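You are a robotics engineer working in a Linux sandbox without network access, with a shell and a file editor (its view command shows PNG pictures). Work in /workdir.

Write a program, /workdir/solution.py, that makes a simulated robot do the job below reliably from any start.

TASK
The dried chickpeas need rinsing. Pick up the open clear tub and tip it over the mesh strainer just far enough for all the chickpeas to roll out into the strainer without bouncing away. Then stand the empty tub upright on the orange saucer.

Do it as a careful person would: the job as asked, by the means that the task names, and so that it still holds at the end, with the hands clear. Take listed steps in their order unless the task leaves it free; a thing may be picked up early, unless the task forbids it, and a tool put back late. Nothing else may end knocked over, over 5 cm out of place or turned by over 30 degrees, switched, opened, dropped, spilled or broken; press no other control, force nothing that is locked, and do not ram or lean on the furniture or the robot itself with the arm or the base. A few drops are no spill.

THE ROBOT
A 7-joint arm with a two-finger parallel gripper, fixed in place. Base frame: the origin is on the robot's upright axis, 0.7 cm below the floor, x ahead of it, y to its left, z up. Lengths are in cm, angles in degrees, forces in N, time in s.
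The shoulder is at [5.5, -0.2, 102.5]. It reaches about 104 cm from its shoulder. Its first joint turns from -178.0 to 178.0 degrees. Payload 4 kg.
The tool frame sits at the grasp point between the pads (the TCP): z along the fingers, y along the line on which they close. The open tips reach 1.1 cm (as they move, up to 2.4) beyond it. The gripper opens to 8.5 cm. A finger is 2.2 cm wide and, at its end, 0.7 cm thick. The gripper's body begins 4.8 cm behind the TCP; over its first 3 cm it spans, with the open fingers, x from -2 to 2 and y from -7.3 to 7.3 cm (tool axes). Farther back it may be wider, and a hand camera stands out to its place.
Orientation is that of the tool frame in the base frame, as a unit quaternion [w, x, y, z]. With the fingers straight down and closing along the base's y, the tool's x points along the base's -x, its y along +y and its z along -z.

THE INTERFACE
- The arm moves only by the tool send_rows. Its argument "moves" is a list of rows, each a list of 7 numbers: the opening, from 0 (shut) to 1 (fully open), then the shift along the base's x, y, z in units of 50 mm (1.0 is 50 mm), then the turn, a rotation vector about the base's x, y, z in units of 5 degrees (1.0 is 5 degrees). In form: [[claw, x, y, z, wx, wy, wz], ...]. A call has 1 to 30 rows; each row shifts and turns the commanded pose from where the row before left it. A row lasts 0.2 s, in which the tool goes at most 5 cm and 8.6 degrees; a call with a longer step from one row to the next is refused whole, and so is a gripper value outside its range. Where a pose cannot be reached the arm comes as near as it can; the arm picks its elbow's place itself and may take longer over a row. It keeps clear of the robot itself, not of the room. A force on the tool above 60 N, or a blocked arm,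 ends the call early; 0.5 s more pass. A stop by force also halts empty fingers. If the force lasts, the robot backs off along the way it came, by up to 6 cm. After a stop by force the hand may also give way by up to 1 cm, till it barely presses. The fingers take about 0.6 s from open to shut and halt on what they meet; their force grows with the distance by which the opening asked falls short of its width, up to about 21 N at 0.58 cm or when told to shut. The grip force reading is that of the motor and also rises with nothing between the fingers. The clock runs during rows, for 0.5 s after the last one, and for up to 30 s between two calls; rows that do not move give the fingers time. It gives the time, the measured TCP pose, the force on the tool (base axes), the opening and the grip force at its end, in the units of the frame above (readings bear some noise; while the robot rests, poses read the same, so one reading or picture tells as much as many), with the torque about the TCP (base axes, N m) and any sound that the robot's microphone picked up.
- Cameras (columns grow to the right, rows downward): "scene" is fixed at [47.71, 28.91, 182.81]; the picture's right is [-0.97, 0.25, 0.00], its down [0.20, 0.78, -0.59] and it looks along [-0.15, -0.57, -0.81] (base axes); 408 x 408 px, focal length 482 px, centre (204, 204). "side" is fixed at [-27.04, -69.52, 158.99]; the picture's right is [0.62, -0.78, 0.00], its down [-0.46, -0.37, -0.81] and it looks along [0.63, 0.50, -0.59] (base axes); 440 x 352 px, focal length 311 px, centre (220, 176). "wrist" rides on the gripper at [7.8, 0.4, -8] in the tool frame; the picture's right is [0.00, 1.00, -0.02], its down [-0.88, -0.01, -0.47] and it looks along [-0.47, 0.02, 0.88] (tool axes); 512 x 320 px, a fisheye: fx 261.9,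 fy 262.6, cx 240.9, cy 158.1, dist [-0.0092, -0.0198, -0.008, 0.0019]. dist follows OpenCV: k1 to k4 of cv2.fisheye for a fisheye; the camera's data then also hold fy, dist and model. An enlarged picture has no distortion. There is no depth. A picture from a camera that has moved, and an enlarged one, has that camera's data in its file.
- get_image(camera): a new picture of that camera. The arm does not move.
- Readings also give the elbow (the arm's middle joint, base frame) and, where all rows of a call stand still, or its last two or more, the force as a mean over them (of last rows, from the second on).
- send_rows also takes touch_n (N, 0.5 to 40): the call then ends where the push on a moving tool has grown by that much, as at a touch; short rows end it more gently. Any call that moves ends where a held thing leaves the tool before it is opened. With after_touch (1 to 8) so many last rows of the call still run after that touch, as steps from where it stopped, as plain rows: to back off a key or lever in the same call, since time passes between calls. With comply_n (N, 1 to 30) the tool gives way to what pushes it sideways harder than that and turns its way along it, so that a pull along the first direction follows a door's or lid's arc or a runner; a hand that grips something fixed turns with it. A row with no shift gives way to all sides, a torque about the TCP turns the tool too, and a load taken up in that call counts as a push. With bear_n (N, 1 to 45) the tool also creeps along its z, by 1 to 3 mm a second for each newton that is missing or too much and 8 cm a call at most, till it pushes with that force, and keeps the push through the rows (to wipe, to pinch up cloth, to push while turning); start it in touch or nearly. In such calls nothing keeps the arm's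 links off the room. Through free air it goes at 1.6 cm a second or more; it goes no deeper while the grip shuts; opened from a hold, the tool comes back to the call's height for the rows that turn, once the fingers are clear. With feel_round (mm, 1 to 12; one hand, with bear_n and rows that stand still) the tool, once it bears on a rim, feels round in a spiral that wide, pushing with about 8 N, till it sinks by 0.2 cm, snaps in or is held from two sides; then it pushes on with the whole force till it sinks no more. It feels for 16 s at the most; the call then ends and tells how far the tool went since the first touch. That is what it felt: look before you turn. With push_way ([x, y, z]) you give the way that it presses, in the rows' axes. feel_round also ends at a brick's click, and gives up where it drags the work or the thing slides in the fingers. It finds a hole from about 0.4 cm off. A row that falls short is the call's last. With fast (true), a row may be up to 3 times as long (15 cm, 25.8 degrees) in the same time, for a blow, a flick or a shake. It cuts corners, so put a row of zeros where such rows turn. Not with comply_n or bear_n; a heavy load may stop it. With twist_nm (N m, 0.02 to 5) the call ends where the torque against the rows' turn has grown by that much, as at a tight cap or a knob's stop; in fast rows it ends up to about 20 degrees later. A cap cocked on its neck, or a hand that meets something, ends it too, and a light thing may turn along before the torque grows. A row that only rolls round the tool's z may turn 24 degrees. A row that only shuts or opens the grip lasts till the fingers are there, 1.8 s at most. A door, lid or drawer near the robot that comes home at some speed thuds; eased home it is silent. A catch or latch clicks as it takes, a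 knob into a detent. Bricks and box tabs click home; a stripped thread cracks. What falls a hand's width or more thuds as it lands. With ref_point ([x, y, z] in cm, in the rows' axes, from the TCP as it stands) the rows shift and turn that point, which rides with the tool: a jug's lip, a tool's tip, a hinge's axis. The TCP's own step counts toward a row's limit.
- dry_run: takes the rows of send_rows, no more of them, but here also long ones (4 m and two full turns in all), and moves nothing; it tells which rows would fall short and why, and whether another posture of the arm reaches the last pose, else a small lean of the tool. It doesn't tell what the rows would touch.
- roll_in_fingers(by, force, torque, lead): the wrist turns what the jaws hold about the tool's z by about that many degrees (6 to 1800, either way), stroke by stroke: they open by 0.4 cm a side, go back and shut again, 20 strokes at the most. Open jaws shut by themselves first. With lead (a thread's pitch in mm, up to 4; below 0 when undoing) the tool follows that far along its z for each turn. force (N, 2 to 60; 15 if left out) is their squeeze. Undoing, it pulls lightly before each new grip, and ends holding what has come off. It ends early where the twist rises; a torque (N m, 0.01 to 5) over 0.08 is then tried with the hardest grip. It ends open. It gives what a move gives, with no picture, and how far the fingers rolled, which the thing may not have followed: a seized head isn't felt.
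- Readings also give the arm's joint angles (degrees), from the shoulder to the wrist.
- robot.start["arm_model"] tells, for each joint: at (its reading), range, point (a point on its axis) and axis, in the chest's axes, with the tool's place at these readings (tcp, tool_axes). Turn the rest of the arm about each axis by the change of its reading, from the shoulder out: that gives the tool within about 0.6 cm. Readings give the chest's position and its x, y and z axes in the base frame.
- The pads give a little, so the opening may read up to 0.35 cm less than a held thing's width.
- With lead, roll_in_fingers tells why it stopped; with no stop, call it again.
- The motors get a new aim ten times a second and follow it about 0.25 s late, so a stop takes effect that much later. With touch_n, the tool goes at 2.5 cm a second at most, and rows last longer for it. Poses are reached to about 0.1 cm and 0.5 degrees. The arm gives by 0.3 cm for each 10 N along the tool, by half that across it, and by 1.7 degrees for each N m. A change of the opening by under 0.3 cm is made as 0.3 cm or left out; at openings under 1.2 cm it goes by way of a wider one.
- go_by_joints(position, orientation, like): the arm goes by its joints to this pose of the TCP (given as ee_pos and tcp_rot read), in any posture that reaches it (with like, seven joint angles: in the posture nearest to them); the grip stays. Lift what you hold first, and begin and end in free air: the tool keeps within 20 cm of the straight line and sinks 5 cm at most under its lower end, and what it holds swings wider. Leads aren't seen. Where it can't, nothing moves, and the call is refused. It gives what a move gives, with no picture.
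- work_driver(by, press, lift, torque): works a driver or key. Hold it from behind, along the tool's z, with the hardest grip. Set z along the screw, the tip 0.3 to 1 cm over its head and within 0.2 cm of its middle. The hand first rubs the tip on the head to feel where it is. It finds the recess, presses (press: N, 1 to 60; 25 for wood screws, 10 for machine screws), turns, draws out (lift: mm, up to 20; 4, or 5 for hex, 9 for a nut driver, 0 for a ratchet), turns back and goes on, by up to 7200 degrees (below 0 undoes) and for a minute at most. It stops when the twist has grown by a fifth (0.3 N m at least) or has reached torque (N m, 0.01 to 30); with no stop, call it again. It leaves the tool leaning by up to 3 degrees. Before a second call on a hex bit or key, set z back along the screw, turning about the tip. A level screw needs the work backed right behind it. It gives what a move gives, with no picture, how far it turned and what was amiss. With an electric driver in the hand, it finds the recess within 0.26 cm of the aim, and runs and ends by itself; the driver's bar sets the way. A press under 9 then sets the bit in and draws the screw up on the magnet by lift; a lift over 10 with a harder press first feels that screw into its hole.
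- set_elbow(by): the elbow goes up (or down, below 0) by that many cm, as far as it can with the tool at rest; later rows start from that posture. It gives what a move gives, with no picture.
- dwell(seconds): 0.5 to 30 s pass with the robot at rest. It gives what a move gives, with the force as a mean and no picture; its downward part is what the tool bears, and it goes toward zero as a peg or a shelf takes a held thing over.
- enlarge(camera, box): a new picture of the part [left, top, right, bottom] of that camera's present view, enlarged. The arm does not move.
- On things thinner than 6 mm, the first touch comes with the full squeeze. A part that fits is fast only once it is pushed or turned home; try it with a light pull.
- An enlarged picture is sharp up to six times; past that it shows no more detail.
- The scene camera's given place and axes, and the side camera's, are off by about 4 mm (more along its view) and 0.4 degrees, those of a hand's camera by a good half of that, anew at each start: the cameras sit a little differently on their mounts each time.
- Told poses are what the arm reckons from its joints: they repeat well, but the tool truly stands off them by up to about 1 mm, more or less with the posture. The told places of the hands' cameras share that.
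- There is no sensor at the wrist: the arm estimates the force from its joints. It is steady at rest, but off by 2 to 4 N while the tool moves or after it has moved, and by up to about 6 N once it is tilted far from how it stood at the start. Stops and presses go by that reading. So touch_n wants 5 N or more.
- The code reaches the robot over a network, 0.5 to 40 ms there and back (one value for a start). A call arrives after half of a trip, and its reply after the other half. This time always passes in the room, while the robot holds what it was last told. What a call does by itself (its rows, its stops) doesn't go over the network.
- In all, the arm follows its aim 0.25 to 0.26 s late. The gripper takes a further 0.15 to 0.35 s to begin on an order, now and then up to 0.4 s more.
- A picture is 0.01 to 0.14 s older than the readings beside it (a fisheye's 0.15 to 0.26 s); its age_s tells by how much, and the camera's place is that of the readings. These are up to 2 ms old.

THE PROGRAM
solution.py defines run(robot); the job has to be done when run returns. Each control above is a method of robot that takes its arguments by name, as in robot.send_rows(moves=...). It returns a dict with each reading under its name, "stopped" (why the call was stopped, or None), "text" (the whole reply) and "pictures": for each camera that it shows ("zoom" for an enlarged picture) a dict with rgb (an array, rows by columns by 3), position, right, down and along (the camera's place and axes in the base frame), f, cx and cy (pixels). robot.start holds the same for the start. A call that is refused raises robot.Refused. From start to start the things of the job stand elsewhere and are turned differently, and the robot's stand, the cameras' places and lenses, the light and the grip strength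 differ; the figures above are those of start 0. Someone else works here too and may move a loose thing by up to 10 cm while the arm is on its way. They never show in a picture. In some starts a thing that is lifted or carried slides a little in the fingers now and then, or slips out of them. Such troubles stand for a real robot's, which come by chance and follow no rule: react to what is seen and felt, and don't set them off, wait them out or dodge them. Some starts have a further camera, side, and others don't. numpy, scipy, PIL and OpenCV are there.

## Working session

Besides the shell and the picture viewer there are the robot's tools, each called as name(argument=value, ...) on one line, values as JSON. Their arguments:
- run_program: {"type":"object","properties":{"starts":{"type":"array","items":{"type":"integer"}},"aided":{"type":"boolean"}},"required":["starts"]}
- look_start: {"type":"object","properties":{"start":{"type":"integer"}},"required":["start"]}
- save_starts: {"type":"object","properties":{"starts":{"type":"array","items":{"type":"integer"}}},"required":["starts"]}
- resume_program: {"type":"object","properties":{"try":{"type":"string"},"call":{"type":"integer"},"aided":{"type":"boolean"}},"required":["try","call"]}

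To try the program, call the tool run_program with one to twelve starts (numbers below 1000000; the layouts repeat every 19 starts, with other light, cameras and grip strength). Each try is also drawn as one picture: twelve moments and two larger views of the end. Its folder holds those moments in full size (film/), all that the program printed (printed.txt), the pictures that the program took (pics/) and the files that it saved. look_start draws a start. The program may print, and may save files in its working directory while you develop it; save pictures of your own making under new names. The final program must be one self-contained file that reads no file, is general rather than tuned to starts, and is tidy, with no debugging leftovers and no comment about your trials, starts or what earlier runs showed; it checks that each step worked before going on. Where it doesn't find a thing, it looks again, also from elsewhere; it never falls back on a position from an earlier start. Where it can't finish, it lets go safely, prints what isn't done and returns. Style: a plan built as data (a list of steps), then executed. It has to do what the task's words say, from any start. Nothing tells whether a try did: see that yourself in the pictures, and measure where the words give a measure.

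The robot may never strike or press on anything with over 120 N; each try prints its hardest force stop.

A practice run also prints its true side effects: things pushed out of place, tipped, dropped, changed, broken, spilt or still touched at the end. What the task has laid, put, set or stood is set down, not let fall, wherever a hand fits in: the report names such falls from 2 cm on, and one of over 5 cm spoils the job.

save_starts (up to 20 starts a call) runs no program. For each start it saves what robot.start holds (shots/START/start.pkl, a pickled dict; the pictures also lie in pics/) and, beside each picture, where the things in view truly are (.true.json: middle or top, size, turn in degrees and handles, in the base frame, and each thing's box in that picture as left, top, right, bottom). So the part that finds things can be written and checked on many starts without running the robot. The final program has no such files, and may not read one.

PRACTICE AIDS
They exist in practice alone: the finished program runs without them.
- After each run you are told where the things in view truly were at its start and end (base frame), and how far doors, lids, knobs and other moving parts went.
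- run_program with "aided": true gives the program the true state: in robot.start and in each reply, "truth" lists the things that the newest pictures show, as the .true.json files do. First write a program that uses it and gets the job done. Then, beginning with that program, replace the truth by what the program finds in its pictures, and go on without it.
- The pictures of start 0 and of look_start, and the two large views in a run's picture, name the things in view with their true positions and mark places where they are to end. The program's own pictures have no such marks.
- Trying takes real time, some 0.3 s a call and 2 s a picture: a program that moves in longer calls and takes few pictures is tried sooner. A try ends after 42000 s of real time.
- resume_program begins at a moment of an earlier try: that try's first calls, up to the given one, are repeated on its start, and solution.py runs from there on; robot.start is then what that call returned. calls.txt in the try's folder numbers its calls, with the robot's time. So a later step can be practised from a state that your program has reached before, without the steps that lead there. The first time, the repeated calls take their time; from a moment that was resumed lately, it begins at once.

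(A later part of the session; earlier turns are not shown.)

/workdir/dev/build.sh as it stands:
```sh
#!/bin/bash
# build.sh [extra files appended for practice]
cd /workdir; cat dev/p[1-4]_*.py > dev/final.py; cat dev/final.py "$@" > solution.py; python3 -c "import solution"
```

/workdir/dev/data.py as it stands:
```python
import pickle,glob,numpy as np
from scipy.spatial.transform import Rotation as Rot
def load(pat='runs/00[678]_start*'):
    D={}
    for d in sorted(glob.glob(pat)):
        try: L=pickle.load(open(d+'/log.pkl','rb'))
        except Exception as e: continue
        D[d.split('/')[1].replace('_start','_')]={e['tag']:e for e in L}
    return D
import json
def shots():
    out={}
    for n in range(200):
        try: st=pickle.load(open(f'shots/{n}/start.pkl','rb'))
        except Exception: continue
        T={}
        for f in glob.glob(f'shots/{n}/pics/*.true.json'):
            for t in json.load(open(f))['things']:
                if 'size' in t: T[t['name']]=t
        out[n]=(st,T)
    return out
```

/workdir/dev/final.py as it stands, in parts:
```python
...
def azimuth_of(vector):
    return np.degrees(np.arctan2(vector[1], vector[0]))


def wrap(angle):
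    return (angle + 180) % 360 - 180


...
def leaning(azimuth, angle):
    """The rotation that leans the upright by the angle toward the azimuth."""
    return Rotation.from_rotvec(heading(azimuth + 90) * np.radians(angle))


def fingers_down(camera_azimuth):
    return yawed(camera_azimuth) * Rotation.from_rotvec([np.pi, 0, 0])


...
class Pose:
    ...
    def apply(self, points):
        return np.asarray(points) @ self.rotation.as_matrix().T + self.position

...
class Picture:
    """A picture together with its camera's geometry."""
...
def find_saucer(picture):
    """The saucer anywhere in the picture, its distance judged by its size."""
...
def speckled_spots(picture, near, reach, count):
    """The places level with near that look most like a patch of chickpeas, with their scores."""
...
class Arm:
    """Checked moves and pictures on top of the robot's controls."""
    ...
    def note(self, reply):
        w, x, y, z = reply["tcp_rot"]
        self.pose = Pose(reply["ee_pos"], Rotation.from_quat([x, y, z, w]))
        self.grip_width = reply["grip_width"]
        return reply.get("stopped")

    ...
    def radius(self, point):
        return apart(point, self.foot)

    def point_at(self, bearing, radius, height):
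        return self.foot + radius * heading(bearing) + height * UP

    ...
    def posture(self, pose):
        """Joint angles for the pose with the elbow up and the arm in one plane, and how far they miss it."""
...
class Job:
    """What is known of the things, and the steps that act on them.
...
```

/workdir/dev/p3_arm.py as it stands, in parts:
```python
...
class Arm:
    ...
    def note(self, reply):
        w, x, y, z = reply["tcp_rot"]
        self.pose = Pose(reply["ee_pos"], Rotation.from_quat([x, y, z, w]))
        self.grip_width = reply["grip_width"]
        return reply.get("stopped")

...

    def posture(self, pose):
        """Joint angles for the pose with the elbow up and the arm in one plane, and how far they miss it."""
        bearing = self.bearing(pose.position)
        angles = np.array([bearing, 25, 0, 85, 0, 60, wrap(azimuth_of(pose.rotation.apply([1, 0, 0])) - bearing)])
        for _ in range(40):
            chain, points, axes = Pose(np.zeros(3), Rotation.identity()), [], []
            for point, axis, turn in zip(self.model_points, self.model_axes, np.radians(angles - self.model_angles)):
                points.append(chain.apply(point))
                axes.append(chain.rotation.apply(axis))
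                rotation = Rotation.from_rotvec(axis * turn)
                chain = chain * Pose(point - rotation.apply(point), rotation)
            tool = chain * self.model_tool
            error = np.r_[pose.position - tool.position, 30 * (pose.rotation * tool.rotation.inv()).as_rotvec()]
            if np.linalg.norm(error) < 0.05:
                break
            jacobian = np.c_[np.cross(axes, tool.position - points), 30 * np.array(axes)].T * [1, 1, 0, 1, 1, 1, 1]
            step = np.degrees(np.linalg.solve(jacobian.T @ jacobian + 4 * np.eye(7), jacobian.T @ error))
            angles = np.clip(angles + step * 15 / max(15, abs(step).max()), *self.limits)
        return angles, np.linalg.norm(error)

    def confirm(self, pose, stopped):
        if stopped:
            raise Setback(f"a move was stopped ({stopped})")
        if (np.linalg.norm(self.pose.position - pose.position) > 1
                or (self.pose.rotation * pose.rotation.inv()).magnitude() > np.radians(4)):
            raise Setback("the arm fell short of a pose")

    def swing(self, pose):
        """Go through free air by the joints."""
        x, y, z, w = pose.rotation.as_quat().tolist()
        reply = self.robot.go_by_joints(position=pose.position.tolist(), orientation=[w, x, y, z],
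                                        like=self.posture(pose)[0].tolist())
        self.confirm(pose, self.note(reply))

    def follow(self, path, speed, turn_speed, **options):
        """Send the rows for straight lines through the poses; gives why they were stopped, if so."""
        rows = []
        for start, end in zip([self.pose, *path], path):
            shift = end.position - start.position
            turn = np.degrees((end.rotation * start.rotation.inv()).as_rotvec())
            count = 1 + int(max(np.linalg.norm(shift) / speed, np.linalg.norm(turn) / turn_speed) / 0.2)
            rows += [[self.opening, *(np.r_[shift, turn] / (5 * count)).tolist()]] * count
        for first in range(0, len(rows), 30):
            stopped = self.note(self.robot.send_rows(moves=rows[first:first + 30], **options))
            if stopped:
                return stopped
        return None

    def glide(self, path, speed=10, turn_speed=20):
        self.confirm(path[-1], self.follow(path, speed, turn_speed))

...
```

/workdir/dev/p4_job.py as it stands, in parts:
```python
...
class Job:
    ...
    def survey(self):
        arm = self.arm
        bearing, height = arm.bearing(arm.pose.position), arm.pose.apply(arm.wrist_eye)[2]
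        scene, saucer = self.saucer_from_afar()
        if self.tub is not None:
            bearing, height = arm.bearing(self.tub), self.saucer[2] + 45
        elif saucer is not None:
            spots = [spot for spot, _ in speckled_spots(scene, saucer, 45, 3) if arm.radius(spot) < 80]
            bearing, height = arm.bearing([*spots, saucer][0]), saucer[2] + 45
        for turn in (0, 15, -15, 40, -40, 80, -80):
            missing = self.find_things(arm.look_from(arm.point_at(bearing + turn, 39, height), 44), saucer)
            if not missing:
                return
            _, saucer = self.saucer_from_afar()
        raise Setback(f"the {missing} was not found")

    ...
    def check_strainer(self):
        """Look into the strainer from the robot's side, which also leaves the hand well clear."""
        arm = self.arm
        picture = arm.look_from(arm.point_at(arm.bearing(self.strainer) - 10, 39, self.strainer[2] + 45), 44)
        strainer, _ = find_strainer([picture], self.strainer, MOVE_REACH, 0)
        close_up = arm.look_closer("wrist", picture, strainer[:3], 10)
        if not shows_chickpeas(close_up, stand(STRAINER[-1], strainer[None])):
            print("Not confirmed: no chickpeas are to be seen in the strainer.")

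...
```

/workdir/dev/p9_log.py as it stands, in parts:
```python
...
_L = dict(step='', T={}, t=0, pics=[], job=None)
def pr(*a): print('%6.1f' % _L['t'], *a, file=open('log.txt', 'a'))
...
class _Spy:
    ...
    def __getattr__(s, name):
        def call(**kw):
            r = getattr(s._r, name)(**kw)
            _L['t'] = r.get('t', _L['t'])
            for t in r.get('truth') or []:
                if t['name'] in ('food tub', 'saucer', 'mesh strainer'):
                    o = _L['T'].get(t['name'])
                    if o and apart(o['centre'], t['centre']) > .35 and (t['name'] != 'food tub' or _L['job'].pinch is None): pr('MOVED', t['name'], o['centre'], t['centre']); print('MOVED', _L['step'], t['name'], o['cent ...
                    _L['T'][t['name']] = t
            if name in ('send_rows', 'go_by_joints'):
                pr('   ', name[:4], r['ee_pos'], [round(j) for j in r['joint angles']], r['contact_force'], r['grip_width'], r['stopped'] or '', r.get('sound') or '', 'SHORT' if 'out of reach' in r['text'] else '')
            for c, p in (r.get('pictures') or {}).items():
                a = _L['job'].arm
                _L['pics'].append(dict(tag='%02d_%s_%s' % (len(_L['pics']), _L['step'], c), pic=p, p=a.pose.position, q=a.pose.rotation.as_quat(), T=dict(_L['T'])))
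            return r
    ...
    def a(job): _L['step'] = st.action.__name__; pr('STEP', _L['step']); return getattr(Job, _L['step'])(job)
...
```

run_program(starts=[0,5], aided=true)

```text
start 0: the program ran to its end; ended at 16 s after 24 calls; force stops 0; side effects: none; picture: runs/010_start0/film.png
truly, at the start (base frame, cm): food tub middle [44.5, -34.5, 90.0], turned 144.0 degrees; mesh strainer middle [57.1, -16.8, 93.0], turned -34.0 degrees; saucer middle [16.8, -47.5, 87.7], turned -153.0 degrees
truly, at the end (base frame, cm): food tub middle [44.5, -34.5, 90.0], turned 144.0 degrees; mesh strainer middle [57.1, -16.8, 93.0], turned -34.0 degrees; saucer middle [16.8, -47.5, 87.7], turned -153.0 degrees
Could not find the tub, the strainer and the saucer: it found no way there; nothing moved.
Could not find the tub, the strainer and the saucer: it found no way there; nothing moved.
Could not find the tub, the strainer and the saucer: it found no way there; nothing moved.
Could not find the tub, the strainer and the saucer: it found no way there; nothing moved.
Could not find the tub, the strainer and the saucer: it found no way there; nothing moved.
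Could not find the tub, the strainer and the saucer: it found no way there; nothing moved.
Not done: find the tub, the strainer and the saucer; measure the tub; bring the fingers over the tub's wall; pinch the wall; lift the tub; carry the tub over the strainer; pour the chickpeas into the strainer; carry the tub over the saucer; stand the tub on the saucer; let go of the tub; see that the tub stands on the saucer; see that the chickpeas lie in the strainer.

start 5: the program ran to its end; ended at 136 s after 83 calls; force stops 0; side effects: none; picture: runs/010_start5/film.png
truly, at the start (base frame, cm): food tub middle [59.6, -35.8, 90.2], turned 160.0 degrees; mesh strainer middle [68.2, -11.9, 93.2], turned -55.0 degrees; saucer middle [43.7, -56.0, 87.9], turned -121.0 degrees
truly, at the end (base frame, cm): food tub middle [43.9, -56.0, 91.9], turned 149.0 degrees; mesh strainer middle [68.2, -11.9, 93.2], turned -55.0 degrees; saucer middle [43.6, -55.9, 87.9], turned -121.0 degrees; bottom light switch middle [77.3, -3.8, 136.8], turned to 20.0 degrees (shut 0.0, open 20.0); middle light switch middle [77.3, -3.8, 139.2], turned to 20.0 degrees (shut 0.0, open 20.0); top light switch middle [77.3, -3.8, 141.6], turned to 20.0 degrees (shut 0.0, open 20.0); wine bottle middle [77.8, -29.2, 103.8], turned -101.0 degrees
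truly, parts that move: bottom light switch turns from 0 (shut) to 20 (open) degrees: 20 at the start, 20 to 20 on the way, 20 at the end; middle light switch turns from 0 (shut) to 20 (open) degrees: 20 at the start, 20 to 20 on the way, 20 at the end; top light switch turns from 0 (shut) to 20 (open) degrees: 20 at the start, 20 to 20 on the way, 20 at the end
Done: the tub is emptied and stands on the saucer.
```

```bash
cd /workdir && cat runs/010_start0/log.txt | head -20; cat runs/010_start0/calls.txt | head; cat runs/010_start5/log.txt
```

```text
   0.0 STEP survey
   1.0    find_saucer [-0.8   0.53  0.92  0.    1.  ] score 0.75 0.0s
   2.7     send [10.7, -36.02, 124.02] [-70, 9, 18, 61, -3, 111, -94] [-0.1, -0.1, 0.0] 8.51   
   2.7 STEP survey
   3.7    find_saucer [-0.8   0.54  0.94  0.    1.  ] score 0.75 0.0s
   5.4     send [10.7, -36.02, 124.02] [-70, 9, 18, 61, -3, 111, -94] [0.0, 0.1, 0.1] 8.51   
   5.4 STEP survey
   6.4    find_saucer [-0.79  0.56  0.96  0.    1.  ] score 0.75 0.0s
   8.1     send [10.7, -36.02, 124.02] [-70, 9, 18, 61, -3, 111, -94] [-0.1, 0.0, 0.2] 8.51   
   8.1 STEP survey
   9.1    find_saucer [-0.8   0.54  0.94  0.    1.  ] score 0.75 0.0s
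  10.8     send [10.7, -36.02, 124.02] [-70, 9, 18, 61, -3, 111, -94] [0.0, 0.1, 0.0] 8.51   
  10.8 STEP survey
  11.8    find_saucer [-0.79  0.57  0.96  0.    1.  ] score 0.75 0.0s
  13.5     send [10.7, -36.02, 124.02] [-70, 9, 18, 61, -3, 111, -94] [0.0, 0.1, 0.0] 8.51   
  13.5 STEP survey
  14.5    find_saucer [-0.8   0.55  0.95  0.    1.  ] score 0.75 0.0s
  16.2     send [10.7, -36.02, 124.02] [-70, 9, 18, 61, -3, 111, -94] [0.0, 0.0, 0.1] 8.51   
1 1.0 s dwell
2 1.0 s get_image
3 2.7 s send_rows
4 3.7 s dwell
5 3.7 s get_image
6 5.4 s send_rows
7 6.4 s dwell
8 6.4 s get_image
9 8.1 s send_rows
10 9.1 s dwell
   0.0 STEP survey
   1.0    find_saucer [ 0.47 -1.45  1.55  0.    1.  ] score 0.77 0.0s
   8.8     go_b [39.39, -21.14, 122.42] [-30, -19, 1, 104, 2, 50, -3] [1.1, 0.7, -1.5] 8.52   
   9.8    find_saucer [-0.52  0.19  0.73  0.    1.  ] score 0.78 0.1s
   9.8    find_tub [-0.48  0.17  0.19  0.65  1.  ] score 0.69 0.5s
   9.8    find_tub [ 17.67 -14.     7.69 -18.96   1.  ] score 0.36 0.3s
   9.8    find_tub [26.1  -5.65  0.22  2.26  1.  ] score 0.39 0.3s
   9.8    find_filled_tub [-0.48  0.17  0.19  0.65  1.  ] score 0.69 1.1s
  12.0    find_strainer [-0.43 -0.21  0.57  0.    1.  ] score 0.47 1.6s
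  12.0    find_strainer [-0.51 -0.08  0.39  0.    1.  ] score 0.69 0.2s
  12.0 STEP measure_tub
  16.0     go_b [54.99, -32.19, 109.15] [-33, 15, 1, 90, 0, 41, 0] [1.4, 1.4, 0.0] 8.52   
  17.0    find_tub [-0.38  0.07  0.14  0.81  1.  ] score 0.62 0.5s
  17.0    find_filled_tub [-0.38  0.07  0.14  0.81  1.  ] score 0.62 0.5s
  17.0    find_tub [-0.37 -0.03  0.33  0.43  1.  ] score 0.86 0.7s
  17.0    gauge_tub [-0.34 -0.06  0.01  0.37  1.01] score 0.83 0.5s
  17.0 STEP reach_over_wall
  23.1     go_b [49.89, -31.48, 107.4] [-37, 28, -1, 65, -1, 81, -73] [0.8, -0.5, -0.4] 8.52   
  24.6     send [51.9, -33.24, 99.15] [-38, 33, 0, 71, -2, 70, -72] [1.3, -0.2, 0.2] 8.52   
  25.6    find_tub [-0.22  0.17  0.44  0.32  1.01] score 0.67 0.4s
  25.6 STEP pinch_wall
  28.3     send [51.9, -33.21, 99.16] [-37, 33, 0, 71, -2, 70, -72] [1.2, -0.1, 0.0] 2.97   
  29.0     send [52.31, -33.17, 97.44] [-37, 34, 0, 72, -2, 68, -73] [-0.1, -0.3, 1.2] 2.97   
  32.7     send [52.79, -33.32, 91.3] [-36, 38, 0, 77, -2, 59, -72] [-0.2, -1.6, 1.7] 2.97   
  34.8     send [52.78, -33.33, 91.32] [-36, 38, 0, 77, -2, 59, -72] [0.1, -1.2, 0.9] 0.39   
  34.8 STEP lift
  36.7     send [52.86, -33.26, 95.91] [-37, 36, -1, 72, -2, 66, -72] [-0.3, -0.6, -3.2] 0.39   
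  37.7    find_slide [-0.18  0.45  0.05] [ 1.6  -0.76  0.42] score 0.61 err [-0.09  0.3  -0.37] tilt 1
  41.2     send [39.73, -24.64, 109.13] [-36, 11, 0, 86, -1, 78, -72] [0.6, -1.2, -1.6] 0.39   
  42.2    find_slide [-0.02  0.39 -0.34] [-0.03 -0.78 -0.62] score 0.56 err [-0.06  0.31 -0.57] tilt 2
  42.2 STEP carry_to_strainer
  51.8     go_b [72.32, -14.8, 115.38] [-15, 31, -3, 51, -1, 69, 92] [1.5, -0.2, -2.7] 0.39   
  52.8    find_slide [-0.16  0.36 -0.15] [ 1.3  -1.35  0.56] score 0.53 err [-0.05  0.28 -0.59] tilt 35
  55.4    find_strainer [ 0.53 -0.19  0.01  0.    1.01] score 0.35 0.5s
  55.4    find_strainer [ 0.5  -0.2   0.01  0.    1.01] score 0.35 0.4s
  55.4 STEP pour
  61.0     send [71.02, -12.66, 108.69] [-23, 24, -14, 118, -2, -36, 98] [0.8, 0.7, -4.3] 0.39   
  62.0    find_slide [-0.07  0.42 -0.2 ] [ 0.43 -0.34 -0.39] score 0.61 err [-0.06  0.44 -0.44] tilt 82
  65.3     send [70.31, -13.17, 109.18] [-2, 32, -6, 119, -37, -64, 109] [0.7, 2.1, -3.4] 0.39   
  67.2     send [69.84, -12.88, 109.32] [0, 34, -5, 120, -38, -70, 108] [1.9, 2.4, -3.3] 0.39   
  69.7    peas True tilt 95
  71.4     send [69.22, -12.64, 109.25] [0, 36, -6, 121, -37, -75, 106] [2.7, 2.0, -3.3] 0.39   
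  73.9    peas True tilt 98
  75.8     send [68.69, -12.22, 109.3] [1, 38, -6, 122, -36, -81, 104] [1.4, 2.1, -4.9] 0.39   
  78.3    peas True tilt 101
  80.3     send [68.08, -11.97, 109.33] [2, 40, -5, 124, -35, -87, 102] [1.7, 3.2, -4.0] 0.39   
  82.8    peas True tilt 104
  84.5     send [67.64, -11.6, 109.22] [3, 42, -4, 124, -35, -92, 100] [2.4, 1.6, -3.8] 0.39   
  87.0    peas False tilt 107
  88.9     send [67.06, -11.29, 109.51] [4, 44, -3, 124, -35, -97, 98] [1.4, 0.5, -2.5] 0.39   
  94.6     send [71.05, -12.82, 108.58] [-22, 24, -13, 117, -3, -35, 96] [1.9, 0.7, -2.6] 0.39   
  99.1     send [72.26, -14.69, 115.5] [-11, 31, 6, 52, -6, 68, 95] [1.4, 0.1, -2.0] 0.39   
 100.1    find_slide [-0.19  0.36 -0.27] [ 0.08 -0.24  0.6 ] score 0.60 err [-0.12  0.32 -0.44] tilt 36
 100.1    peas False tilt 35
 100.1 STEP carry_to_saucer
 109.0     go_b [26.73, -36.91, 108.79] [-62, 12, 1, 86, -3, 77, -56] [1.4, -1.4, -1.4] 0.39   
 110.0    find_slide [ 0.    0.34 -0.4 ] [-0.8  -0.21 -0.61] score 0.55 err [-0.1   0.28 -0.56] tilt 1
 113.5     send [37.58, -53.09, 97.08] [-60, 41, 1, 61, -4, 72, -58] [0.1, 0.0, -0.2] 0.39   
 114.5    find_slide [-0.14  0.35 -0.35] [-0.61 -0.3   0.29] score 0.65 err [-0.02  0.27 -0.48] tilt 0
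 114.5    find_saucer_near [0.07 0.2  0.06 0.   1.01] score 0.53 0.1s
 114.5 STEP set_on_saucer
 116.2     send [38.17, -52.56, 95.21] [-59, 42, 2, 63, -4, 69, -59] [0.8, -0.3, 0.5] 0.39   
 118.5     send [38.11, -52.63, 92.94] [-60, 43, 2, 66, -5, 66, -58] [0.2, 0.3, 0.5] 0.39 stopped in row 8: the force on the tool changed by as much as was asked; the commanded pose now lies on the row's line, as far along as the tool got  
 118.5 STEP let_go
 120.5     send [38.03, -52.55, 92.95] [-60, 42, 2, 66, -5, 66, -58] [0.8, -0.3, -1.0] 3.0   
 122.4     send [37.44, -52.22, 98.92] [-60, 40, 2, 60, -5, 75, -59] [1.0, -1.1, -1.5] 3.0   
 124.1     send [33.87, -46.2, 107.34] [-59, 27, 3, 66, -5, 81, -59] [0.3, -2.0, -0.6] 3.0   
 126.2     send [33.87, -46.2, 107.35] [-59, 27, 3, 66, -5, 81, -59] [0.6, -1.5, -0.9] 8.52   
 126.2 STEP check_tub_on_saucer
 129.8     go_b [39.24, -48.24, 109.82] [-57, 15, -2, 89, 1, 42, -2] [1.0, 0.6, -1.2] 8.52   
 130.8    find_tub [-0.34 -0.06 -0.58  0.41  1.01] score 0.77 0.6s
 130.8    find_tub [-0.34 -0.    0.02 -0.02  1.01] score 0.92 0.6s
 130.8    find_saucer_near [-0.54  0.22  0.06  0.    1.01] score 0.57 0.1s
 130.8 STEP check_strainer
 134.4     go_b [43.17, -13.57, 120.9] [-20, -18, 0, 107, 2, 48, -2] [1.7, 0.1, -2.6] 8.52   
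 135.4    find_strainer [ 0.01 -0.23  0.01  0.    1.01] score 0.66 0.4s
 135.4    peas True tilt 0
```

View /workdir/runs/010_start5/film.png

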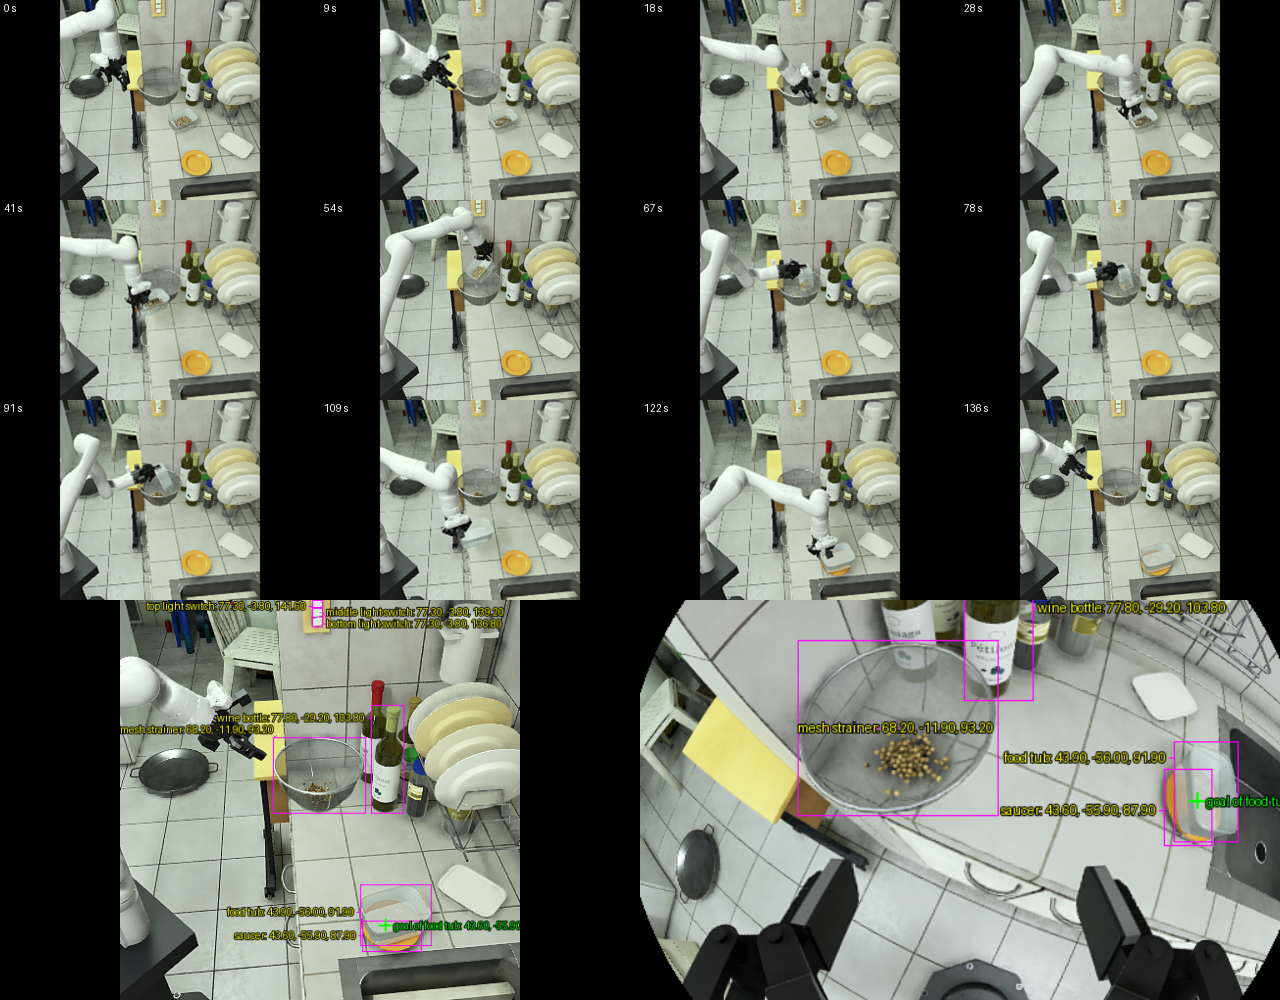

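```bash
cd /workdir && cat > dev/o2.py <<'E'
import sys,time,types; sys.path.insert(0,'dev')
from data import shots; from final import *
np.set_printoptions(precision=1,suppress=True,linewidth=220)
for n,(st,T) in list(shots().items()):
    j=Job(types.SimpleNamespace(start=st)); arm=j.arm
    scene=Picture(st['pictures']['scene']); saucer,sc=find_saucer(scene)
    sp=speckled_spots(scene, saucer, 45, 3)
    spots = [spot for spot, _ in sp if arm.radius(spot) < 80]
    bearing, height = arm.bearing([*spots, saucer][0]), saucer[2] + 45
    eye=arm.point_at(bearing,39,height); rotation = leaning(arm.bearing(eye), -44) * fingers_down(arm.bearing(eye))
    P=Pose(eye - rotation.apply(arm.wrist_eye), rotation)
    print(n,'%.2f'%sc,'bear %.0f true %.0f'%(bearing,arm.bearing(np.array(T['food tub']['centre']))),P.position,arm.posture(P),np.array(st['joint angles']),st['ee_pos'],list(st['pictures']))
E
python3 dev/o2.py
```

```text
0 0.75 bear -43 true -42 [ 34.7 -26.5 121.7] (array([-42.6, -19.2,   0. , 106.1,   0.6,  49. ,  -0.9]), np.float64(0.01590734851556317)) [-69.7   9.3  17.5  60.6  -3.1 110.6 -94.1] [10.7, -36.02, 124.03] ['scene', 'wrist', 'side']
1 0.72 bear -19 true -21 [ 43.6 -12.7 118.8] (array([-18. , -18.4,   0. , 111. ,   1.5,  43.4,  -2.2]), np.float64(0.012284084550862094)) [ -40.6    5.4   23.9   68.1   -2.3  106.8 -116.2] [22.81, -29.95, 122.53] ['scene', 'wrist', 'side']
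2 0.75 bear -44 true -46 [ 34.6 -27.1 119.7] (array([-43. , -18.8,   0. , 109.5,   1.2,  45.3,  -1.7]), np.float64(0.014138903235358106)) [  -0.5    3.2   33.5   67.8   -1.9  109.4 -146.5] [33.87, -16.43, 123.99] ['scene', 'wrist', 'side']
3 0.78 bear -27 true -28 [ 41.3 -17.1 119.5] (array([-25.4, -19.1,   0. , 110.1,   1.2,  44.9,  -1.7]), np.float64(0.014099992807378312)) [   2.3    3.1   38.8   69.3   -2.   108.2 -144.3] [33.31, -17.54, 123.36] ['scene', 'wrist', 'side']
4 0.76 bear -45 true -45 [ 33.9 -27.6 119.5] (array([-44.9, -19. ,   0. , 110. ,  -0.1,  45.1,   0.1]), np.float64(0.014291982450207194)) [ -60.6    7.2   15.3   65.6   -2.1  107.5 -104.8] [16.51, -33.81, 122.67] ['scene', 'wrist', 'side']
5 0.77 bear -33 true -34 [ 39.4 -21.2 122.5] (array([-32. , -18.5,   0. , 104.3,   1.1,  50.1,  -1.6]), np.float64(0.020079281339341132)) [ -20.8    3.9   20.    66.2   -1.5  110.  -139.8] [31.74, -20.23, 124.27] ['scene', 'wrist', 'side']
6 0.77 bear -38 true -38 [ 36.7 -24.4 119.6] (array([-40. , -19. ,   0. , 109.8,  -2.2,  45.3,   3.2]), np.float64(0.016242871033930354)) [   6.8    2.4   30.9   69.5   -1.4  108.4 -156.3] [35.77, -11.71, 123.45] ['scene', 'wrist', 'side']
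7 0.76 bear -37 true -37 [ 37.7 -23.1 120.1] (array([-36.1, -19.1,   0. , 109. ,   0.4,  46. ,  -0.6]), np.float64(0.014469290758200004)) [-70.    9.6  21.4  60.7  -3.8 110.3 -90.2] [8.75, -36.55, 123.81] ['scene', 'wrist', 'side']
8 0.77 bear -35 true -36 [ 38.  -22.1 120.7] (array([-34.6, -19.6,   0. , 108.1,   0.3,  47.5,  -0.4]), np.float64(0.01691715475828563)) [  24.3    2.4   36.6   68.    -1.7  110.1 -168.3] [37.27, -5.0, 124.32] ['scene', 'wrist', 'side']
9 0.75 bear -42 true -44 [ 35.  -26.7 121.1] (array([-43.9, -18.8,   0. , 107. ,  -1.8,  47.8,   2.6]), np.float64(0.017706043124118366)) [ -10.4    3.4   26.6   68.    -1.5  109.  -143.6] [32.91, -18.22, 123.74] ['scene', 'wrist', 'side']
10 0.75 bear -33 true -33 [ 38.4 -21.6 120.3] (array([-34.9, -19.4,   0. , 108.6,  -1.6,  46.9,   2.4]), np.float64(0.0169384929517117)) [ -36.5    5.5   22.5   65.7   -2.3  109.4 -121.8] [25.33, -27.82, 123.71] ['scene', 'wrist', 'side']
11 0.69 bear -34 true -33 [ 38.8 -22.  120.3] (array([-34.4, -18.6,   0. , 108.3,  -0.6,  46.3,   0.9]), np.float64(0.015013291863475034)) [ -47.     6.7   23.9   65.    -2.9  108.9 -110.2] [20.01, -31.87, 123.42] ['scene', 'wrist', 'side']
12 0.75 bear -33 true -35 [ 38.5 -21.3 118.9] (array([-33.9, -19.6,   0. , 111.3,  -0.8,  44.3,   1.1]), np.float64(0.01503384168457891)) [ -62.3    7.6   15.6   64.1   -2.2  108.5 -103. ] [15.52, -34.26, 123.2] ['scene', 'wrist', 'side']
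13 0.73 bear -36 true -35 [ 37.7 -23.1 120.4] (array([-36.7, -19. ,   0. , 108.2,  -0.7,  46.8,   1.1]), np.float64(0.015330876821863416)) [ -56.1    8.1   13.2   57.8   -2.   114.3 -111.8] [20.16, -31.71, 126.11] ['scene', 'wrist', 'side']
14 0.76 bear -35 true -37 [ 37.6 -22.7 120.1] (array([-36.8, -19.5,   0. , 109. ,  -1.5,  46.5,   2.2]), np.float64(0.0167332503858216)) [   7.9    2.8   32.6   67.6   -1.7  110.  -155.9] [35.75, -11.71, 124.29] ['scene', 'wrist', 'side']
15 0.78 bear -31 true -34 [ 39.4 -20.5 120. ] (array([-32.8, -19.1,   0. , 109.1,  -1.8,  46. ,   2.5]), np.float64(0.015549582009894022)) [  -4.3    3.3   33.8   68.    -2.1  109.1 -142.8] [32.81, -18.32, 123.82] ['scene', 'wrist', 'side']
16 0.77 bear -36 true -36 [ 37.7 -23.  119.3] (array([-36. , -19.1,   0. , 110.4,   0.3,  44.7,  -0.5]), np.float64(0.013851189440849542)) [ -17.3    3.    21.    70.1   -1.   107.1 -142. ] [32.25, -19.28, 122.74] ['scene', 'wrist', 'side']
17 0.74 bear -30 true -31 [ 39.5 -20.2 121.9] (array([-32.6, -19. ,   0. , 105.6,  -2.1,  49.5,   2.9]), np.float64(0.01747175834770365)) [  19.8    2.5   42.8   68.9   -1.8  109.2 -157.6] [36.12, -10.53, 123.9] ['scene', 'wrist', 'side']
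18 0.73 bear -41 true -39 [ 35.2 -25.5 121.4] (array([-41.8, -19.6,   0. , 106.7,  -0.8,  49. ,   1.2]), np.float64(0.020191824996756563)) [ -10.6    4.9   26.4   61.1   -2.4  114.5 -144.1] [33.26, -17.58, 126.41] ['scene', 'wrist', 'side']
19 0.77 bear -41 true -42 [ 35.2 -26.1 121.2] (array([-42.8, -19.1,   0. , 107. ,  -1.4,  48.1,   2. ]), np.float64(0.015967883506052882)) [ -45.5   17.4   -3.4   49.5    1.1  113.1 -137.4] [36.13, -28.44, 124.05] ['scene', 'wrist', 'side']
20 0.81 bear -20 true -21 [ 42.7 -12.9 118.2] (array([-19. , -19.5,   0. , 112.5,   1.1,  42.9,  -1.5]), np.float64(0.013222189897791628)) [ -14.8    3.2   26.9   70.6   -1.4  106.5 -138.7] [31.47, -20.64, 122.43] ['scene', 'wrist', 'side']
21 0.77 bear -44 true -46 [ 34.2 -27.7 120.5] (array([-45.8, -18.6,   0. , 108. ,  -2.1,  46.6,   3. ]), np.float64(0.016283721751982786)) [110.9 -22.7  74.6  69.7  24.1 114.5 152.8] [37.67, -0.7, 123.93] ['scene', 'wrist', 'side']
22 0.74 bear -27 true -28 [ 41.3 -17.8 119.8] (array([-26.9, -18.6,   0. , 109.2,   0. ,  45.4,  -0. ]), np.float64(0.013892483740073491)) [ -39.8    5.6   22.2   66.3   -2.2  108.5 -118.7] [23.89, -29.07, 123.35] ['scene', 'wrist', 'side']
23 0.76 bear -46 true -45 [ 33.2 -28.  118.4] (array([-46.7, -19.3,   0. , 112.1,  -1.1,  43.1,   1.6]), np.float64(0.013918252371476102)) [111.4 -21.8  74.8  72.6  22.7 111.6 151.1] [37.67, 1.01, 122.71] ['scene', 'wrist', 'side']
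24 0.78 bear -33 true -34 [ 39.2 -20.9 121. ] (array([-31.5, -19. ,   0. , 107.2,   1.5,  47.8,  -2.1]), np.float64(0.015740791071372787)) [  22.8    2.4   36.2   68.2   -1.7  109.9 -167.2] [37.22, -5.61, 124.22] ['scene', 'wrist', 'side']
25 0.77 bear -37 true -38 [ 37.2 -23.1 120.1] (array([-36.7, -19.6,   0. , 109.3,  -0.1,  46.3,   0.1]), np.float64(0.01642505158527676)) [115.  -21.8  75.2  70.8  23.1 113.2 148.7] [37.6, 2.26, 123.47] ['scene', 'wrist', 'side']
26 0.76 bear -36 true -37 [ 37.5 -22.9 119.8] (array([-36.6, -19.5,   0. , 109.8,  -0.5,  45.7,   0.7]), np.float64(0.015282637912651005)) [107.2 -22.8  74.4  69.9  24.3 114.4 156.4] [37.55, -2.82, 123.82] ['scene', 'wrist', 'side']
27 0.76 bear -36 true -36 [ 38.1 -22.4 120.8] (array([-34.7, -19.2,   0. , 107.6,   0.8,  47.6,  -1.1]), np.float64(0.014835529170040955)) [120.2 -15.4  83.9  68.6  16.5 112.2 149.9] [37.04, 6.58, 124.32] ['scene', 'wrist', 'side']
28 0.79 bear -41 true -44 [ 35.6 -26.  119.8] (array([-41.8, -18.7,   0. , 109.1,  -0.6,  45.6,   0.9]), np.float64(0.014418911796012358)) [-71.3  10.   22.9  60.5  -4.2 110.1 -87.4] [7.3, -36.89, 123.76] ['scene', 'wrist', 'side']
29 0.80 bear -33 true -33 [ 39.  -22.  120.4] (array([-34.7, -18.5,   0. , 108. ,  -1.3,  46.5,   1.9]), np.float64(0.015193970861116136)) [112.3 -22.6  74.5  70.1  24.  114.2 151.3] [37.66, 0.19, 123.76] ['scene', 'wrist', 'side']
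30 0.74 bear -34 true -33 [ 38.5 -21.8 119.5] (array([-34. , -19.1,   0. , 109.9,   0.1,  45.2,  -0.1]), np.float64(0.014218964132793296)) [   3.8    2.1   26.    69.6   -1.1  108.2 -158.4] [35.94, -10.94, 123.51] ['scene', 'wrist', 'side']
31 0.76 bear -34 true -35 [ 38.5 -21.4 118.9] (array([-33.1, -19.5,   0. , 111.3,   0.8,  44.2,  -1.1]), np.float64(0.01361997876734121)) [118.1 -13.2  85.   71.1  14.  109.4 151.5] [36.95, 7.22, 123.26] ['scene', 'wrist', 'side']
32 0.72 bear -37 true -35 [ 37.2 -24.  119.6] (array([-39. , -18.9,   0. , 109.7,  -2.3,  45.2,   3.2]), np.float64(0.015913103896616057)) [  -6.1    3.    26.6   68.6   -1.4  108.8 -147.7] [33.94, -16.2, 123.62] ['scene', 'wrist', 'side']
33 0.76 bear -36 true -37 [ 37.9 -23.1 121.1] (array([-36.2, -18.8,   0. , 106.9,  -0. ,  47.9,  -0. ]), np.float64(0.016712024334694847)) [-77.1  10.2  14.8  58.8  -2.8 111.2 -89.3] [7.47, -36.9, 124.31] ['scene', 'wrist', 'side']
34 0.75 bear -33 true -34 [ 38.7 -21.2 119.5] (array([-33.4, -19.5,   0. , 110.2,  -0.5,  45.2,   0.6]), np.float64(0.014590794678260481)) [   9.6    2.4   28.4   68.9   -1.2  109.  -161.5] [36.53, -9.04, 123.76] ['scene', 'wrist', 'side']
35 0.75 bear -34 true -36 [ 38.1 -22.5 118.6] (array([-36.1, -19. ,   0. , 111.6,  -1.6,  43.4,   2.5]), np.float64(0.014366475662715617)) [  -6.8    3.1   33.    70.3   -1.8  107.1 -140.8] [32.26, -19.38, 122.76] ['scene', 'wrist', 'side']
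36 0.77 bear -32 true -31 [ 39.1 -20.2 120.7] (array([-31.4, -19.6,   0. , 108.1,   0.4,  47.5,  -0.5]), np.float64(0.01804901169050493)) [112.3 -21.7  75.5  69.8  23.1 114.  152.1] [37.64, 0.47, 123.9] ['scene', 'wrist', 'side']
37 0.76 bear -38 true -39 [ 36.6 -24.5 120.8] (array([-39.9, -19. ,   0. , 107.6,  -1.6,  47.5,   2.3]), np.float64(0.015953378179927383)) [ -35.7    4.7   12.6   65.6   -1.   109.9 -132. ] [28.82, -24.09, 124.14] ['scene', 'wrist', 'side']
```

```bash
cd /workdir && cat >> dev/o2.py <<'E'
    def fk(a,q):
        ch=Pose(np.zeros(3),Rotation.identity())
        for p,ax,t in zip(a.model_points,a.model_axes,np.radians(q-a.model_angles)):
            R=Rotation.from_rotvec(ax*t); ch=ch*Pose(p-R.apply(p),R)
        return ch*a.model_tool
    q0=np.array(st['joint angles']); q1=arm.posture(P)[0]
    pts=np.array([fk(arm,q0+(q1-q0)*k).position for k in np.linspace(0,1,21)])
    d=pts[-1]-pts[0]; s=np.clip((pts-pts[0])@d/(d@d),0,1); dev=np.linalg.norm(pts-pts[0]-np.outer(s,d),axis=1).max()
    print('SINK',n,'%.1f dev %.1f'%(min(pts[0,2],pts[-1,2])-pts[:,2].min(),dev))
E
python3 dev/o2.py | grep SINK | paste - - - -; grep -n "go_by\|def swing\|def joints" -A8 dev/lib1.py | head -60
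```

```text
SINK 0 0.0 dev 3.6	SINK 1 0.0 dev 4.3	SINK 2 0.0 dev 1.1	SINK 3 0.1 dev 2.5
SINK 4 0.0 dev 2.7	SINK 5 0.5 dev 1.8	SINK 6 0.1 dev 1.7	SINK 7 0.0 dev 5.0
SINK 8 0.2 dev 2.3	SINK 9 0.3 dev 1.1	SINK 10 0.0 dev 2.5	SINK 11 0.1 dev 3.3
SINK 12 0.0 dev 3.9	SINK 13 0.0 dev 3.0	SINK 14 0.0 dev 1.3	SINK 15 0.1 dev 1.7
SINK 16 0.1 dev 1.0	SINK 17 0.8 dev 1.5	SINK 18 0.0 dev 0.3	SINK 19 0.0 dev 1.1
SINK 20 0.0 dev 2.7	SINK 21 0.0 dev 2.5	SINK 22 0.0 dev 3.3	SINK 23 0.0 dev 3.1
SINK 24 0.3 dev 2.0	SINK 25 0.0 dev 2.3	SINK 26 0.0 dev 1.7	SINK 27 0.0 dev 3.4
SINK 28 0.0 dev 4.7	SINK 29 0.0 dev 1.9	SINK 30 0.0 dev 1.3	SINK 31 0.0 dev 3.8
SINK 32 0.0 dev 0.8	SINK 33 0.0 dev 5.2	SINK 34 0.0 dev 1.5	SINK 35 0.0 dev 1.3
SINK 36 0.0 dev 1.7	SINK 37 0.0 dev 1.5		
```

```bash
cd /workdir && cat > dev/x1.py <<'E'

def run(robot):
    arm = Arm(robot)
    np.set_printoptions(precision=1, suppress=True)
    home, q0 = arm.pose, robot.start['joint angles']
    def go(P, like):
        x, y, z, w = P.rotation.as_quat().tolist()
        kw = dict(like=list(like)) if like is not None else {}
        try:
            r = robot.go_by_joints(position=P.position.tolist(), orientation=[w, x, y, z], **kw); arm.note(r)
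            return [round(a) for a in r['joint angles']]
        except robot.Refused as e:
            return None
    for bearing, rad, h, lean in [(-43, 39, 132.8, 44), (-35, 39, 132.8, 44), (-55, 39, 132.8, 44), (-43, 42, 132.8, 44), (-43, 39, 130, 44), (-43, 39, 132.8, 38), (-70, 39, 132.8, 44)]:
        eye = arm.point_at(bearing, rad, h); rotation = leaning(arm.bearing(eye), -lean) * fingers_down(arm.bearing(eye))
        P = Pose(eye - rotation.apply(arm.wrist_eye), rotation)
        for like in (arm.posture(P)[0].tolist(), None):
            r = go(P, like)
            print(bearing, rad, h, lean, 'like' if like else 'free', P.position, r, '| back', go(home, q0) if r else '')
E
cat dev/final.py dev/x1.py > solution.py
```

```text
(no output)
```

run_program(starts=[0], aided=true)

```text
start 0: the program ran to its end; ended at 79 s after 23 calls; force stops 0; side effects: none; picture: runs/011_start0/film.png
truly, at the start (base frame, cm): food tub middle [44.5, -34.5, 90.0], turned 144.0 degrees; mesh strainer middle [57.1, -16.8, 93.0], turned -34.0 degrees; saucer middle [16.8, -47.5, 87.7], turned -153.0 degrees
truly, at the end (base frame, cm): food tub middle [44.5, -34.5, 90.0], turned 144.0 degrees; mesh strainer middle [57.1, -16.8, 93.0], turned -34.0 degrees; saucer middle [16.8, -47.5, 87.7], turned -153.0 degrees
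truly, parts that move: bottom light switch turns from 0 (shut) to 20 (open) degrees: 20 at the start, 20 to 20 on the way, 20 at the end; middle light switch turns from 0 (shut) to 20 (open) degrees: 20 at the start, 20 to 20 on the way, 20 at the end; top light switch turns from 0 (shut) to 20 (open) degrees: 20 at the start, 20 to 20 on the way, 20 at the end
-43 39 132.8 44 like [ 34.8 -26.4 121.7] None | back 
-43 39 132.8 44 free [ 34.8 -26.4 121.7] [-2, -23, 22, 106, 25, 54, -25] | back [-68, 9, 20, 61, -4, 111, -93]
-35 39 132.8 44 like [ 38.2 -22.1 121.7] None | back 
-35 39 132.8 44 free [ 38.2 -22.1 121.7] [3, -22, 20, 107, 24, 53, -23] | back [-68, 9, 20, 61, -4, 110, -94]
-55 39 132.8 44 like [ 28.7 -31.8 121.7] None | back 
-55 39 132.8 44 free [ 28.7 -31.8 121.7] [-8, -24, 25, 107, 29, 55, -28] | back [-68, 9, 19, 60, -3, 111, -94]
-43 42 132.8 44 like [ 37.  -28.4 121.7] [-41, -15, 1, 104, 2, 48, -2] | back [-69, 9, 19, 61, -3, 110, -94]
-43 42 132.8 44 free [ 37.  -28.4 121.7] [2, -19, 28, 104, 24, 51, -23] | back [-67, 9, 21, 61, -4, 110, -94]
-43 39 130 44 like [ 34.8 -26.4 118.9] None | back 
-43 39 130 44 free [ 34.8 -26.4 118.9] [-3, -22, 22, 112, 26, 48, -26] | back [-69, 9, 19, 61, -3, 110, -94]
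-43 39 132.8 38 like [ 34.  -25.6 121.7] [-41, -17, 1, 101, 1, 58, -2] | back [-69, 9, 18, 60, -3, 111, -94]
-43 39 132.8 38 free [ 34.  -25.6 121.7] [4, -21, 26, 102, 24, 62, -23] | back [-69, 10, 19, 60, -3, 111, -94]
-70 39 132.8 44 like [ 19.7 -36.6 121.7] None | back 
-70 39 132.8 44 free [ 19.7 -36.6 121.7] [-12, -26, 29, 107, 36, 59, -35] | back [-69, 10, 19, 60, -3, 111, -94]
```

```bash
cd /workdir && python3 - <<'E'
import re
s=open('dev/p3_arm.py').read()
old=s[s.index("    def posture(self, pose):"):s.index("    def confirm(")]
new='''    def linkage(self, angles):
        """The tool's pose at these joint angles, with a point and a direction for each joint's axis."""
        chain, points, axes = Pose(np.zeros(3), Rotation.identity()), [], []
        for point, axis, turn in zip(self.model_points, self.model_axes, np.radians(angles - self.model_angles)):
            points.append(chain.apply(point))
            axes.append(chain.rotation.apply(axis))
            rotation = Rotation.from_rotvec(axis * turn)
            chain = chain * Pose(point - rotation.apply(point), rotation)
        return chain * self.model_tool, np.array(points), np.array(axes)

    def posture(self, pose):
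        """Joint angles for the pose with the elbow up and the arm in one plane, and how far they miss it."""
        bearing = self.bearing(pose.position)
        angles = np.array([bearing, 25, 0, 85, 0, 60, wrap(azimuth_of(pose.rotation.apply([1, 0, 0])) - bearing)])
        for _ in range(40):
            tool, points, axes = self.linkage(angles)
            error = np.r_[pose.position - tool.position, 30 * (pose.rotation * tool.rotation.inv()).as_rotvec()]
            if np.linalg.norm(error) < 0.05:
                break
            jacobian = np.c_[np.cross(axes, tool.position - points), 30 * axes].T * [1, 1, 0, 1, 1, 1, 1]
            step = np.degrees(np.linalg.solve(jacobian.T @ jacobian + 4 * np.eye(7), jacobian.T @ error))
            angles = np.clip(angles + step * 15 / max(15, abs(step).max()), *self.limits)
        return angles, np.linalg.norm(error)

'''
s=s.replace(old,new)
old=s[s.index("    def swing(self, pose):"):s.index("    def follow(")]
new='''    def swing(self, pose):
        """Go through free air by the joints or, if that is refused, by rows along the same way."""
        angles, _ = self.posture(pose)
        x, y, z, w = pose.rotation.as_quat().tolist()
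        try:
            reply = self.robot.go_by_joints(position=pose.position.tolist(), orientation=[w, x, y, z],
                                            like=angles.tolist())
            self.confirm(pose, self.note(reply))
        except self.robot.Refused:
            way = [self.linkage(between)[0] for between in np.linspace(self.angles, angles, 9)[1:-1]]
            self.glide([*way, pose])

'''
s=s.replace(old,new)
s=s.replace('''        self.grip_width = reply["grip_width"]
''','''        self.angles, self.grip_width = reply["joint angles"], reply["grip_width"]
''')
open('dev/p3_arm.py','w').write(s)
s=open('dev/p4_job.py').read()
s=s.replace("arm.point_at(bearing + turn, 39, height), 44)","arm.point_at(bearing + turn, 41, height), 42)")
s=s.replace("- 10, 39, self.strainer[2] + 45), 44)","- 10, 41, self.strainer[2] + 45), 42)")
open('dev/p4_job.py','w').write(s)
s=open('dev/p9_log.py').read()
s=s.replace("""            r = getattr(s._r, name)(**kw)
""","""            try: r = getattr(s._r, name)(**kw)
            except s.Refused as e:
                pr('REFUSED', name, e); print('REFUSED', _L['step'], name, e); raise
""")
open('dev/p9_log.py','w').write(s)
E
dev/build.sh dev/p9_log.py; python3 dev/offline.py
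```

```text
0 side 1 short out -174 cost 4.7 | seat 77 1.4 gap/wall/bottle/r [ 5.3  9.7  9.2 62.7] [ 1.6 13.2 10.2 62.7] [ 3.6  9.7  7.1 62.7] lip [ 0.9 -0.9  8.2] j4 62
1 side 1 long out -106 cost 1.8 | seat -125 2.2 gap/wall/bottle/r [ 3.1  9.5  8.3 70.7] [ 1.5 10.   8.9 70.7] [ 3.5  9.5  7.1 70.7] lip [ 1.1 -0.5  9.9] j4 74
2 side 1 short out 164 cost 3.5 | seat -147 2.4 gap/wall/bottle/r [ 6.   9.6  9.4 68. ] [ 1.6 12.2 10.2 68. ] [ 4.   9.6  8.6 68. ] lip [ 0.9 -0.8  8.2] j4 60
3 side 1 short out -91 cost 1.5 | seat -146 2.7 gap/wall/bottle/r [ 3.4  9.6  7.2 70.7] [ 1.6 10.  10.4 70.7] [ 4.1  9.6  7.1 70.7] lip [ 1.1 -0.5  8.2] j4 68
4 side 1 short out -101 cost 1.7 | seat 82 1.5 gap/wall/bottle/r [ 3.4  9.6  8.9 67. ] [ 1.6 12.7 10.  67. ] [ 3.5  9.6  8.6 67. ] lip [ 0.9 -0.8  8.2] j4 64
5 side 1 short out -166 cost 3.1 | seat -138 2.4 gap/wall/bottle/r [ 5.1  9.7  9.4 72.2] [ 1.6 10.6 10.2 72.2] [ 4.1  9.7  8.1 72.2] lip [ 1.  -0.6  8.2] j4 55
6 side 1 short out -150 cost 2.6 | seat -115 1.9 gap/wall/bottle/r [ 4.6  9.7  9.2 70.7] [ 1.6 11.4 10.2 70.7] [ 3.9  9.7  8.  70.7] lip [ 1.  -0.7  8.2] j4 72
7 side 1 short out -179 cost 3.0 | seat -123 2.0 gap/wall/bottle/r [ 5.7  9.7  9.2 69.5] [ 1.6 10.7 10.2 69.5] [ 3.8  9.7  7.7 69.5] lip [ 1.  -0.6  8.2] j4 64
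8 side 1 long out -124 cost 3.7 | seat -157 2.8 gap/wall/bottle/r [ 3.3  9.6  8.5 70.5] [ 1.5 10.6  8.9 70.5] [ 3.7  9.6  8.2 70.5] lip [ 1.  -0.6  9.9] j4 70
9 side 1 short out -161 cost 2.8 | seat -148 2.4 gap/wall/bottle/r [ 5.3  9.7  8.9 64.6] [ 1.6 12.  10.2 64.6] [ 4.   9.7  8.1 64.6] lip [ 0.9 -0.8  8.2] j4 83
10 side 1 short out -162 cost 2.7 | seat -125 2.0 gap/wall/bottle/r [ 5.1  9.6  8.2 67.4] [ 1.6 10.1 10.4 67.4] [ 3.8  9.6  6.6 67.4] lip [ 1.1 -0.5  8.2] j4 77
11 side 1 long out 173 cost 3.6 | seat -160 2.9 gap/wall/bottle/r [ 4.5  9.5  8.1 68.6] [ 1.5 10.1  8.9 68.6] [ 3.6  9.5  7.3 68.6] lip [ 1.1 -0.5  9.9] j4 71
12 side -1 long out -120 cost 4.2 | seat -79 1.6 gap/wall/bottle/r [ 4.  10.1  6.2 68.5] [ 1.5 10.1  9.7 68.5] [ 3.4 10.1  7.4 68.5] lip [ 1.  -0.6  9.9] j4 62
13 side -1 long out -121 cost 4.2 | seat 154 2.8 gap/wall/bottle/r [ 3.9 10.1  6.9 71.9] [ 1.5 10.1  9.8 71.9] [ 3.8 10.1  9.2 71.9] lip [ 1.  -0.6  9.9] j4 48
14 side 1 short out 175 cost 4.9 | seat -150 2.8 gap/wall/bottle/r [ 5.8  9.7  9.8 68.4] [ 1.6 10.9 10.2 68.4] [ 4.1  9.7  8.5 68.4] lip [ 1.  -0.7  8.2] j4 67
15 side 1 short out 173 cost 3.4 | seat -138 2.5 gap/wall/bottle/r [ 5.9  9.7  9.3 69.1] [ 1.6 10.6 10.2 69.1] [ 3.9  9.7  7.6 69.1] lip [ 1.1 -0.6  8.2] j4 66
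16 side 1 short out -131 cost 2.2 | seat -138 2.5 gap/wall/bottle/r [ 4.   9.7  9.  69.5] [ 1.6 10.9 10.2 69.5] [ 3.9  9.7  8.1 69.5] lip [ 1.  -0.7  8.2] j4 39
17 side -1 short out -19 cost 1.4 | seat 149 2.4 gap/wall/bottle/r [ 3.3  8.8  6.9 66.3] [ 1.6  8.8 10.2 66.3] [ 4.   8.8  9.7 66.3] lip [ 1.  -0.6  8.2] j4 47
18 side 1 short out -141 cost 2.3 | seat -149 2.8 gap/wall/bottle/r [ 4.2  9.7  9.  68.5] [ 1.6 10.9 10.2 68.5] [ 4.   9.7  8.2 68.5] lip [ 1.  -0.7  8.2] j4 68
```

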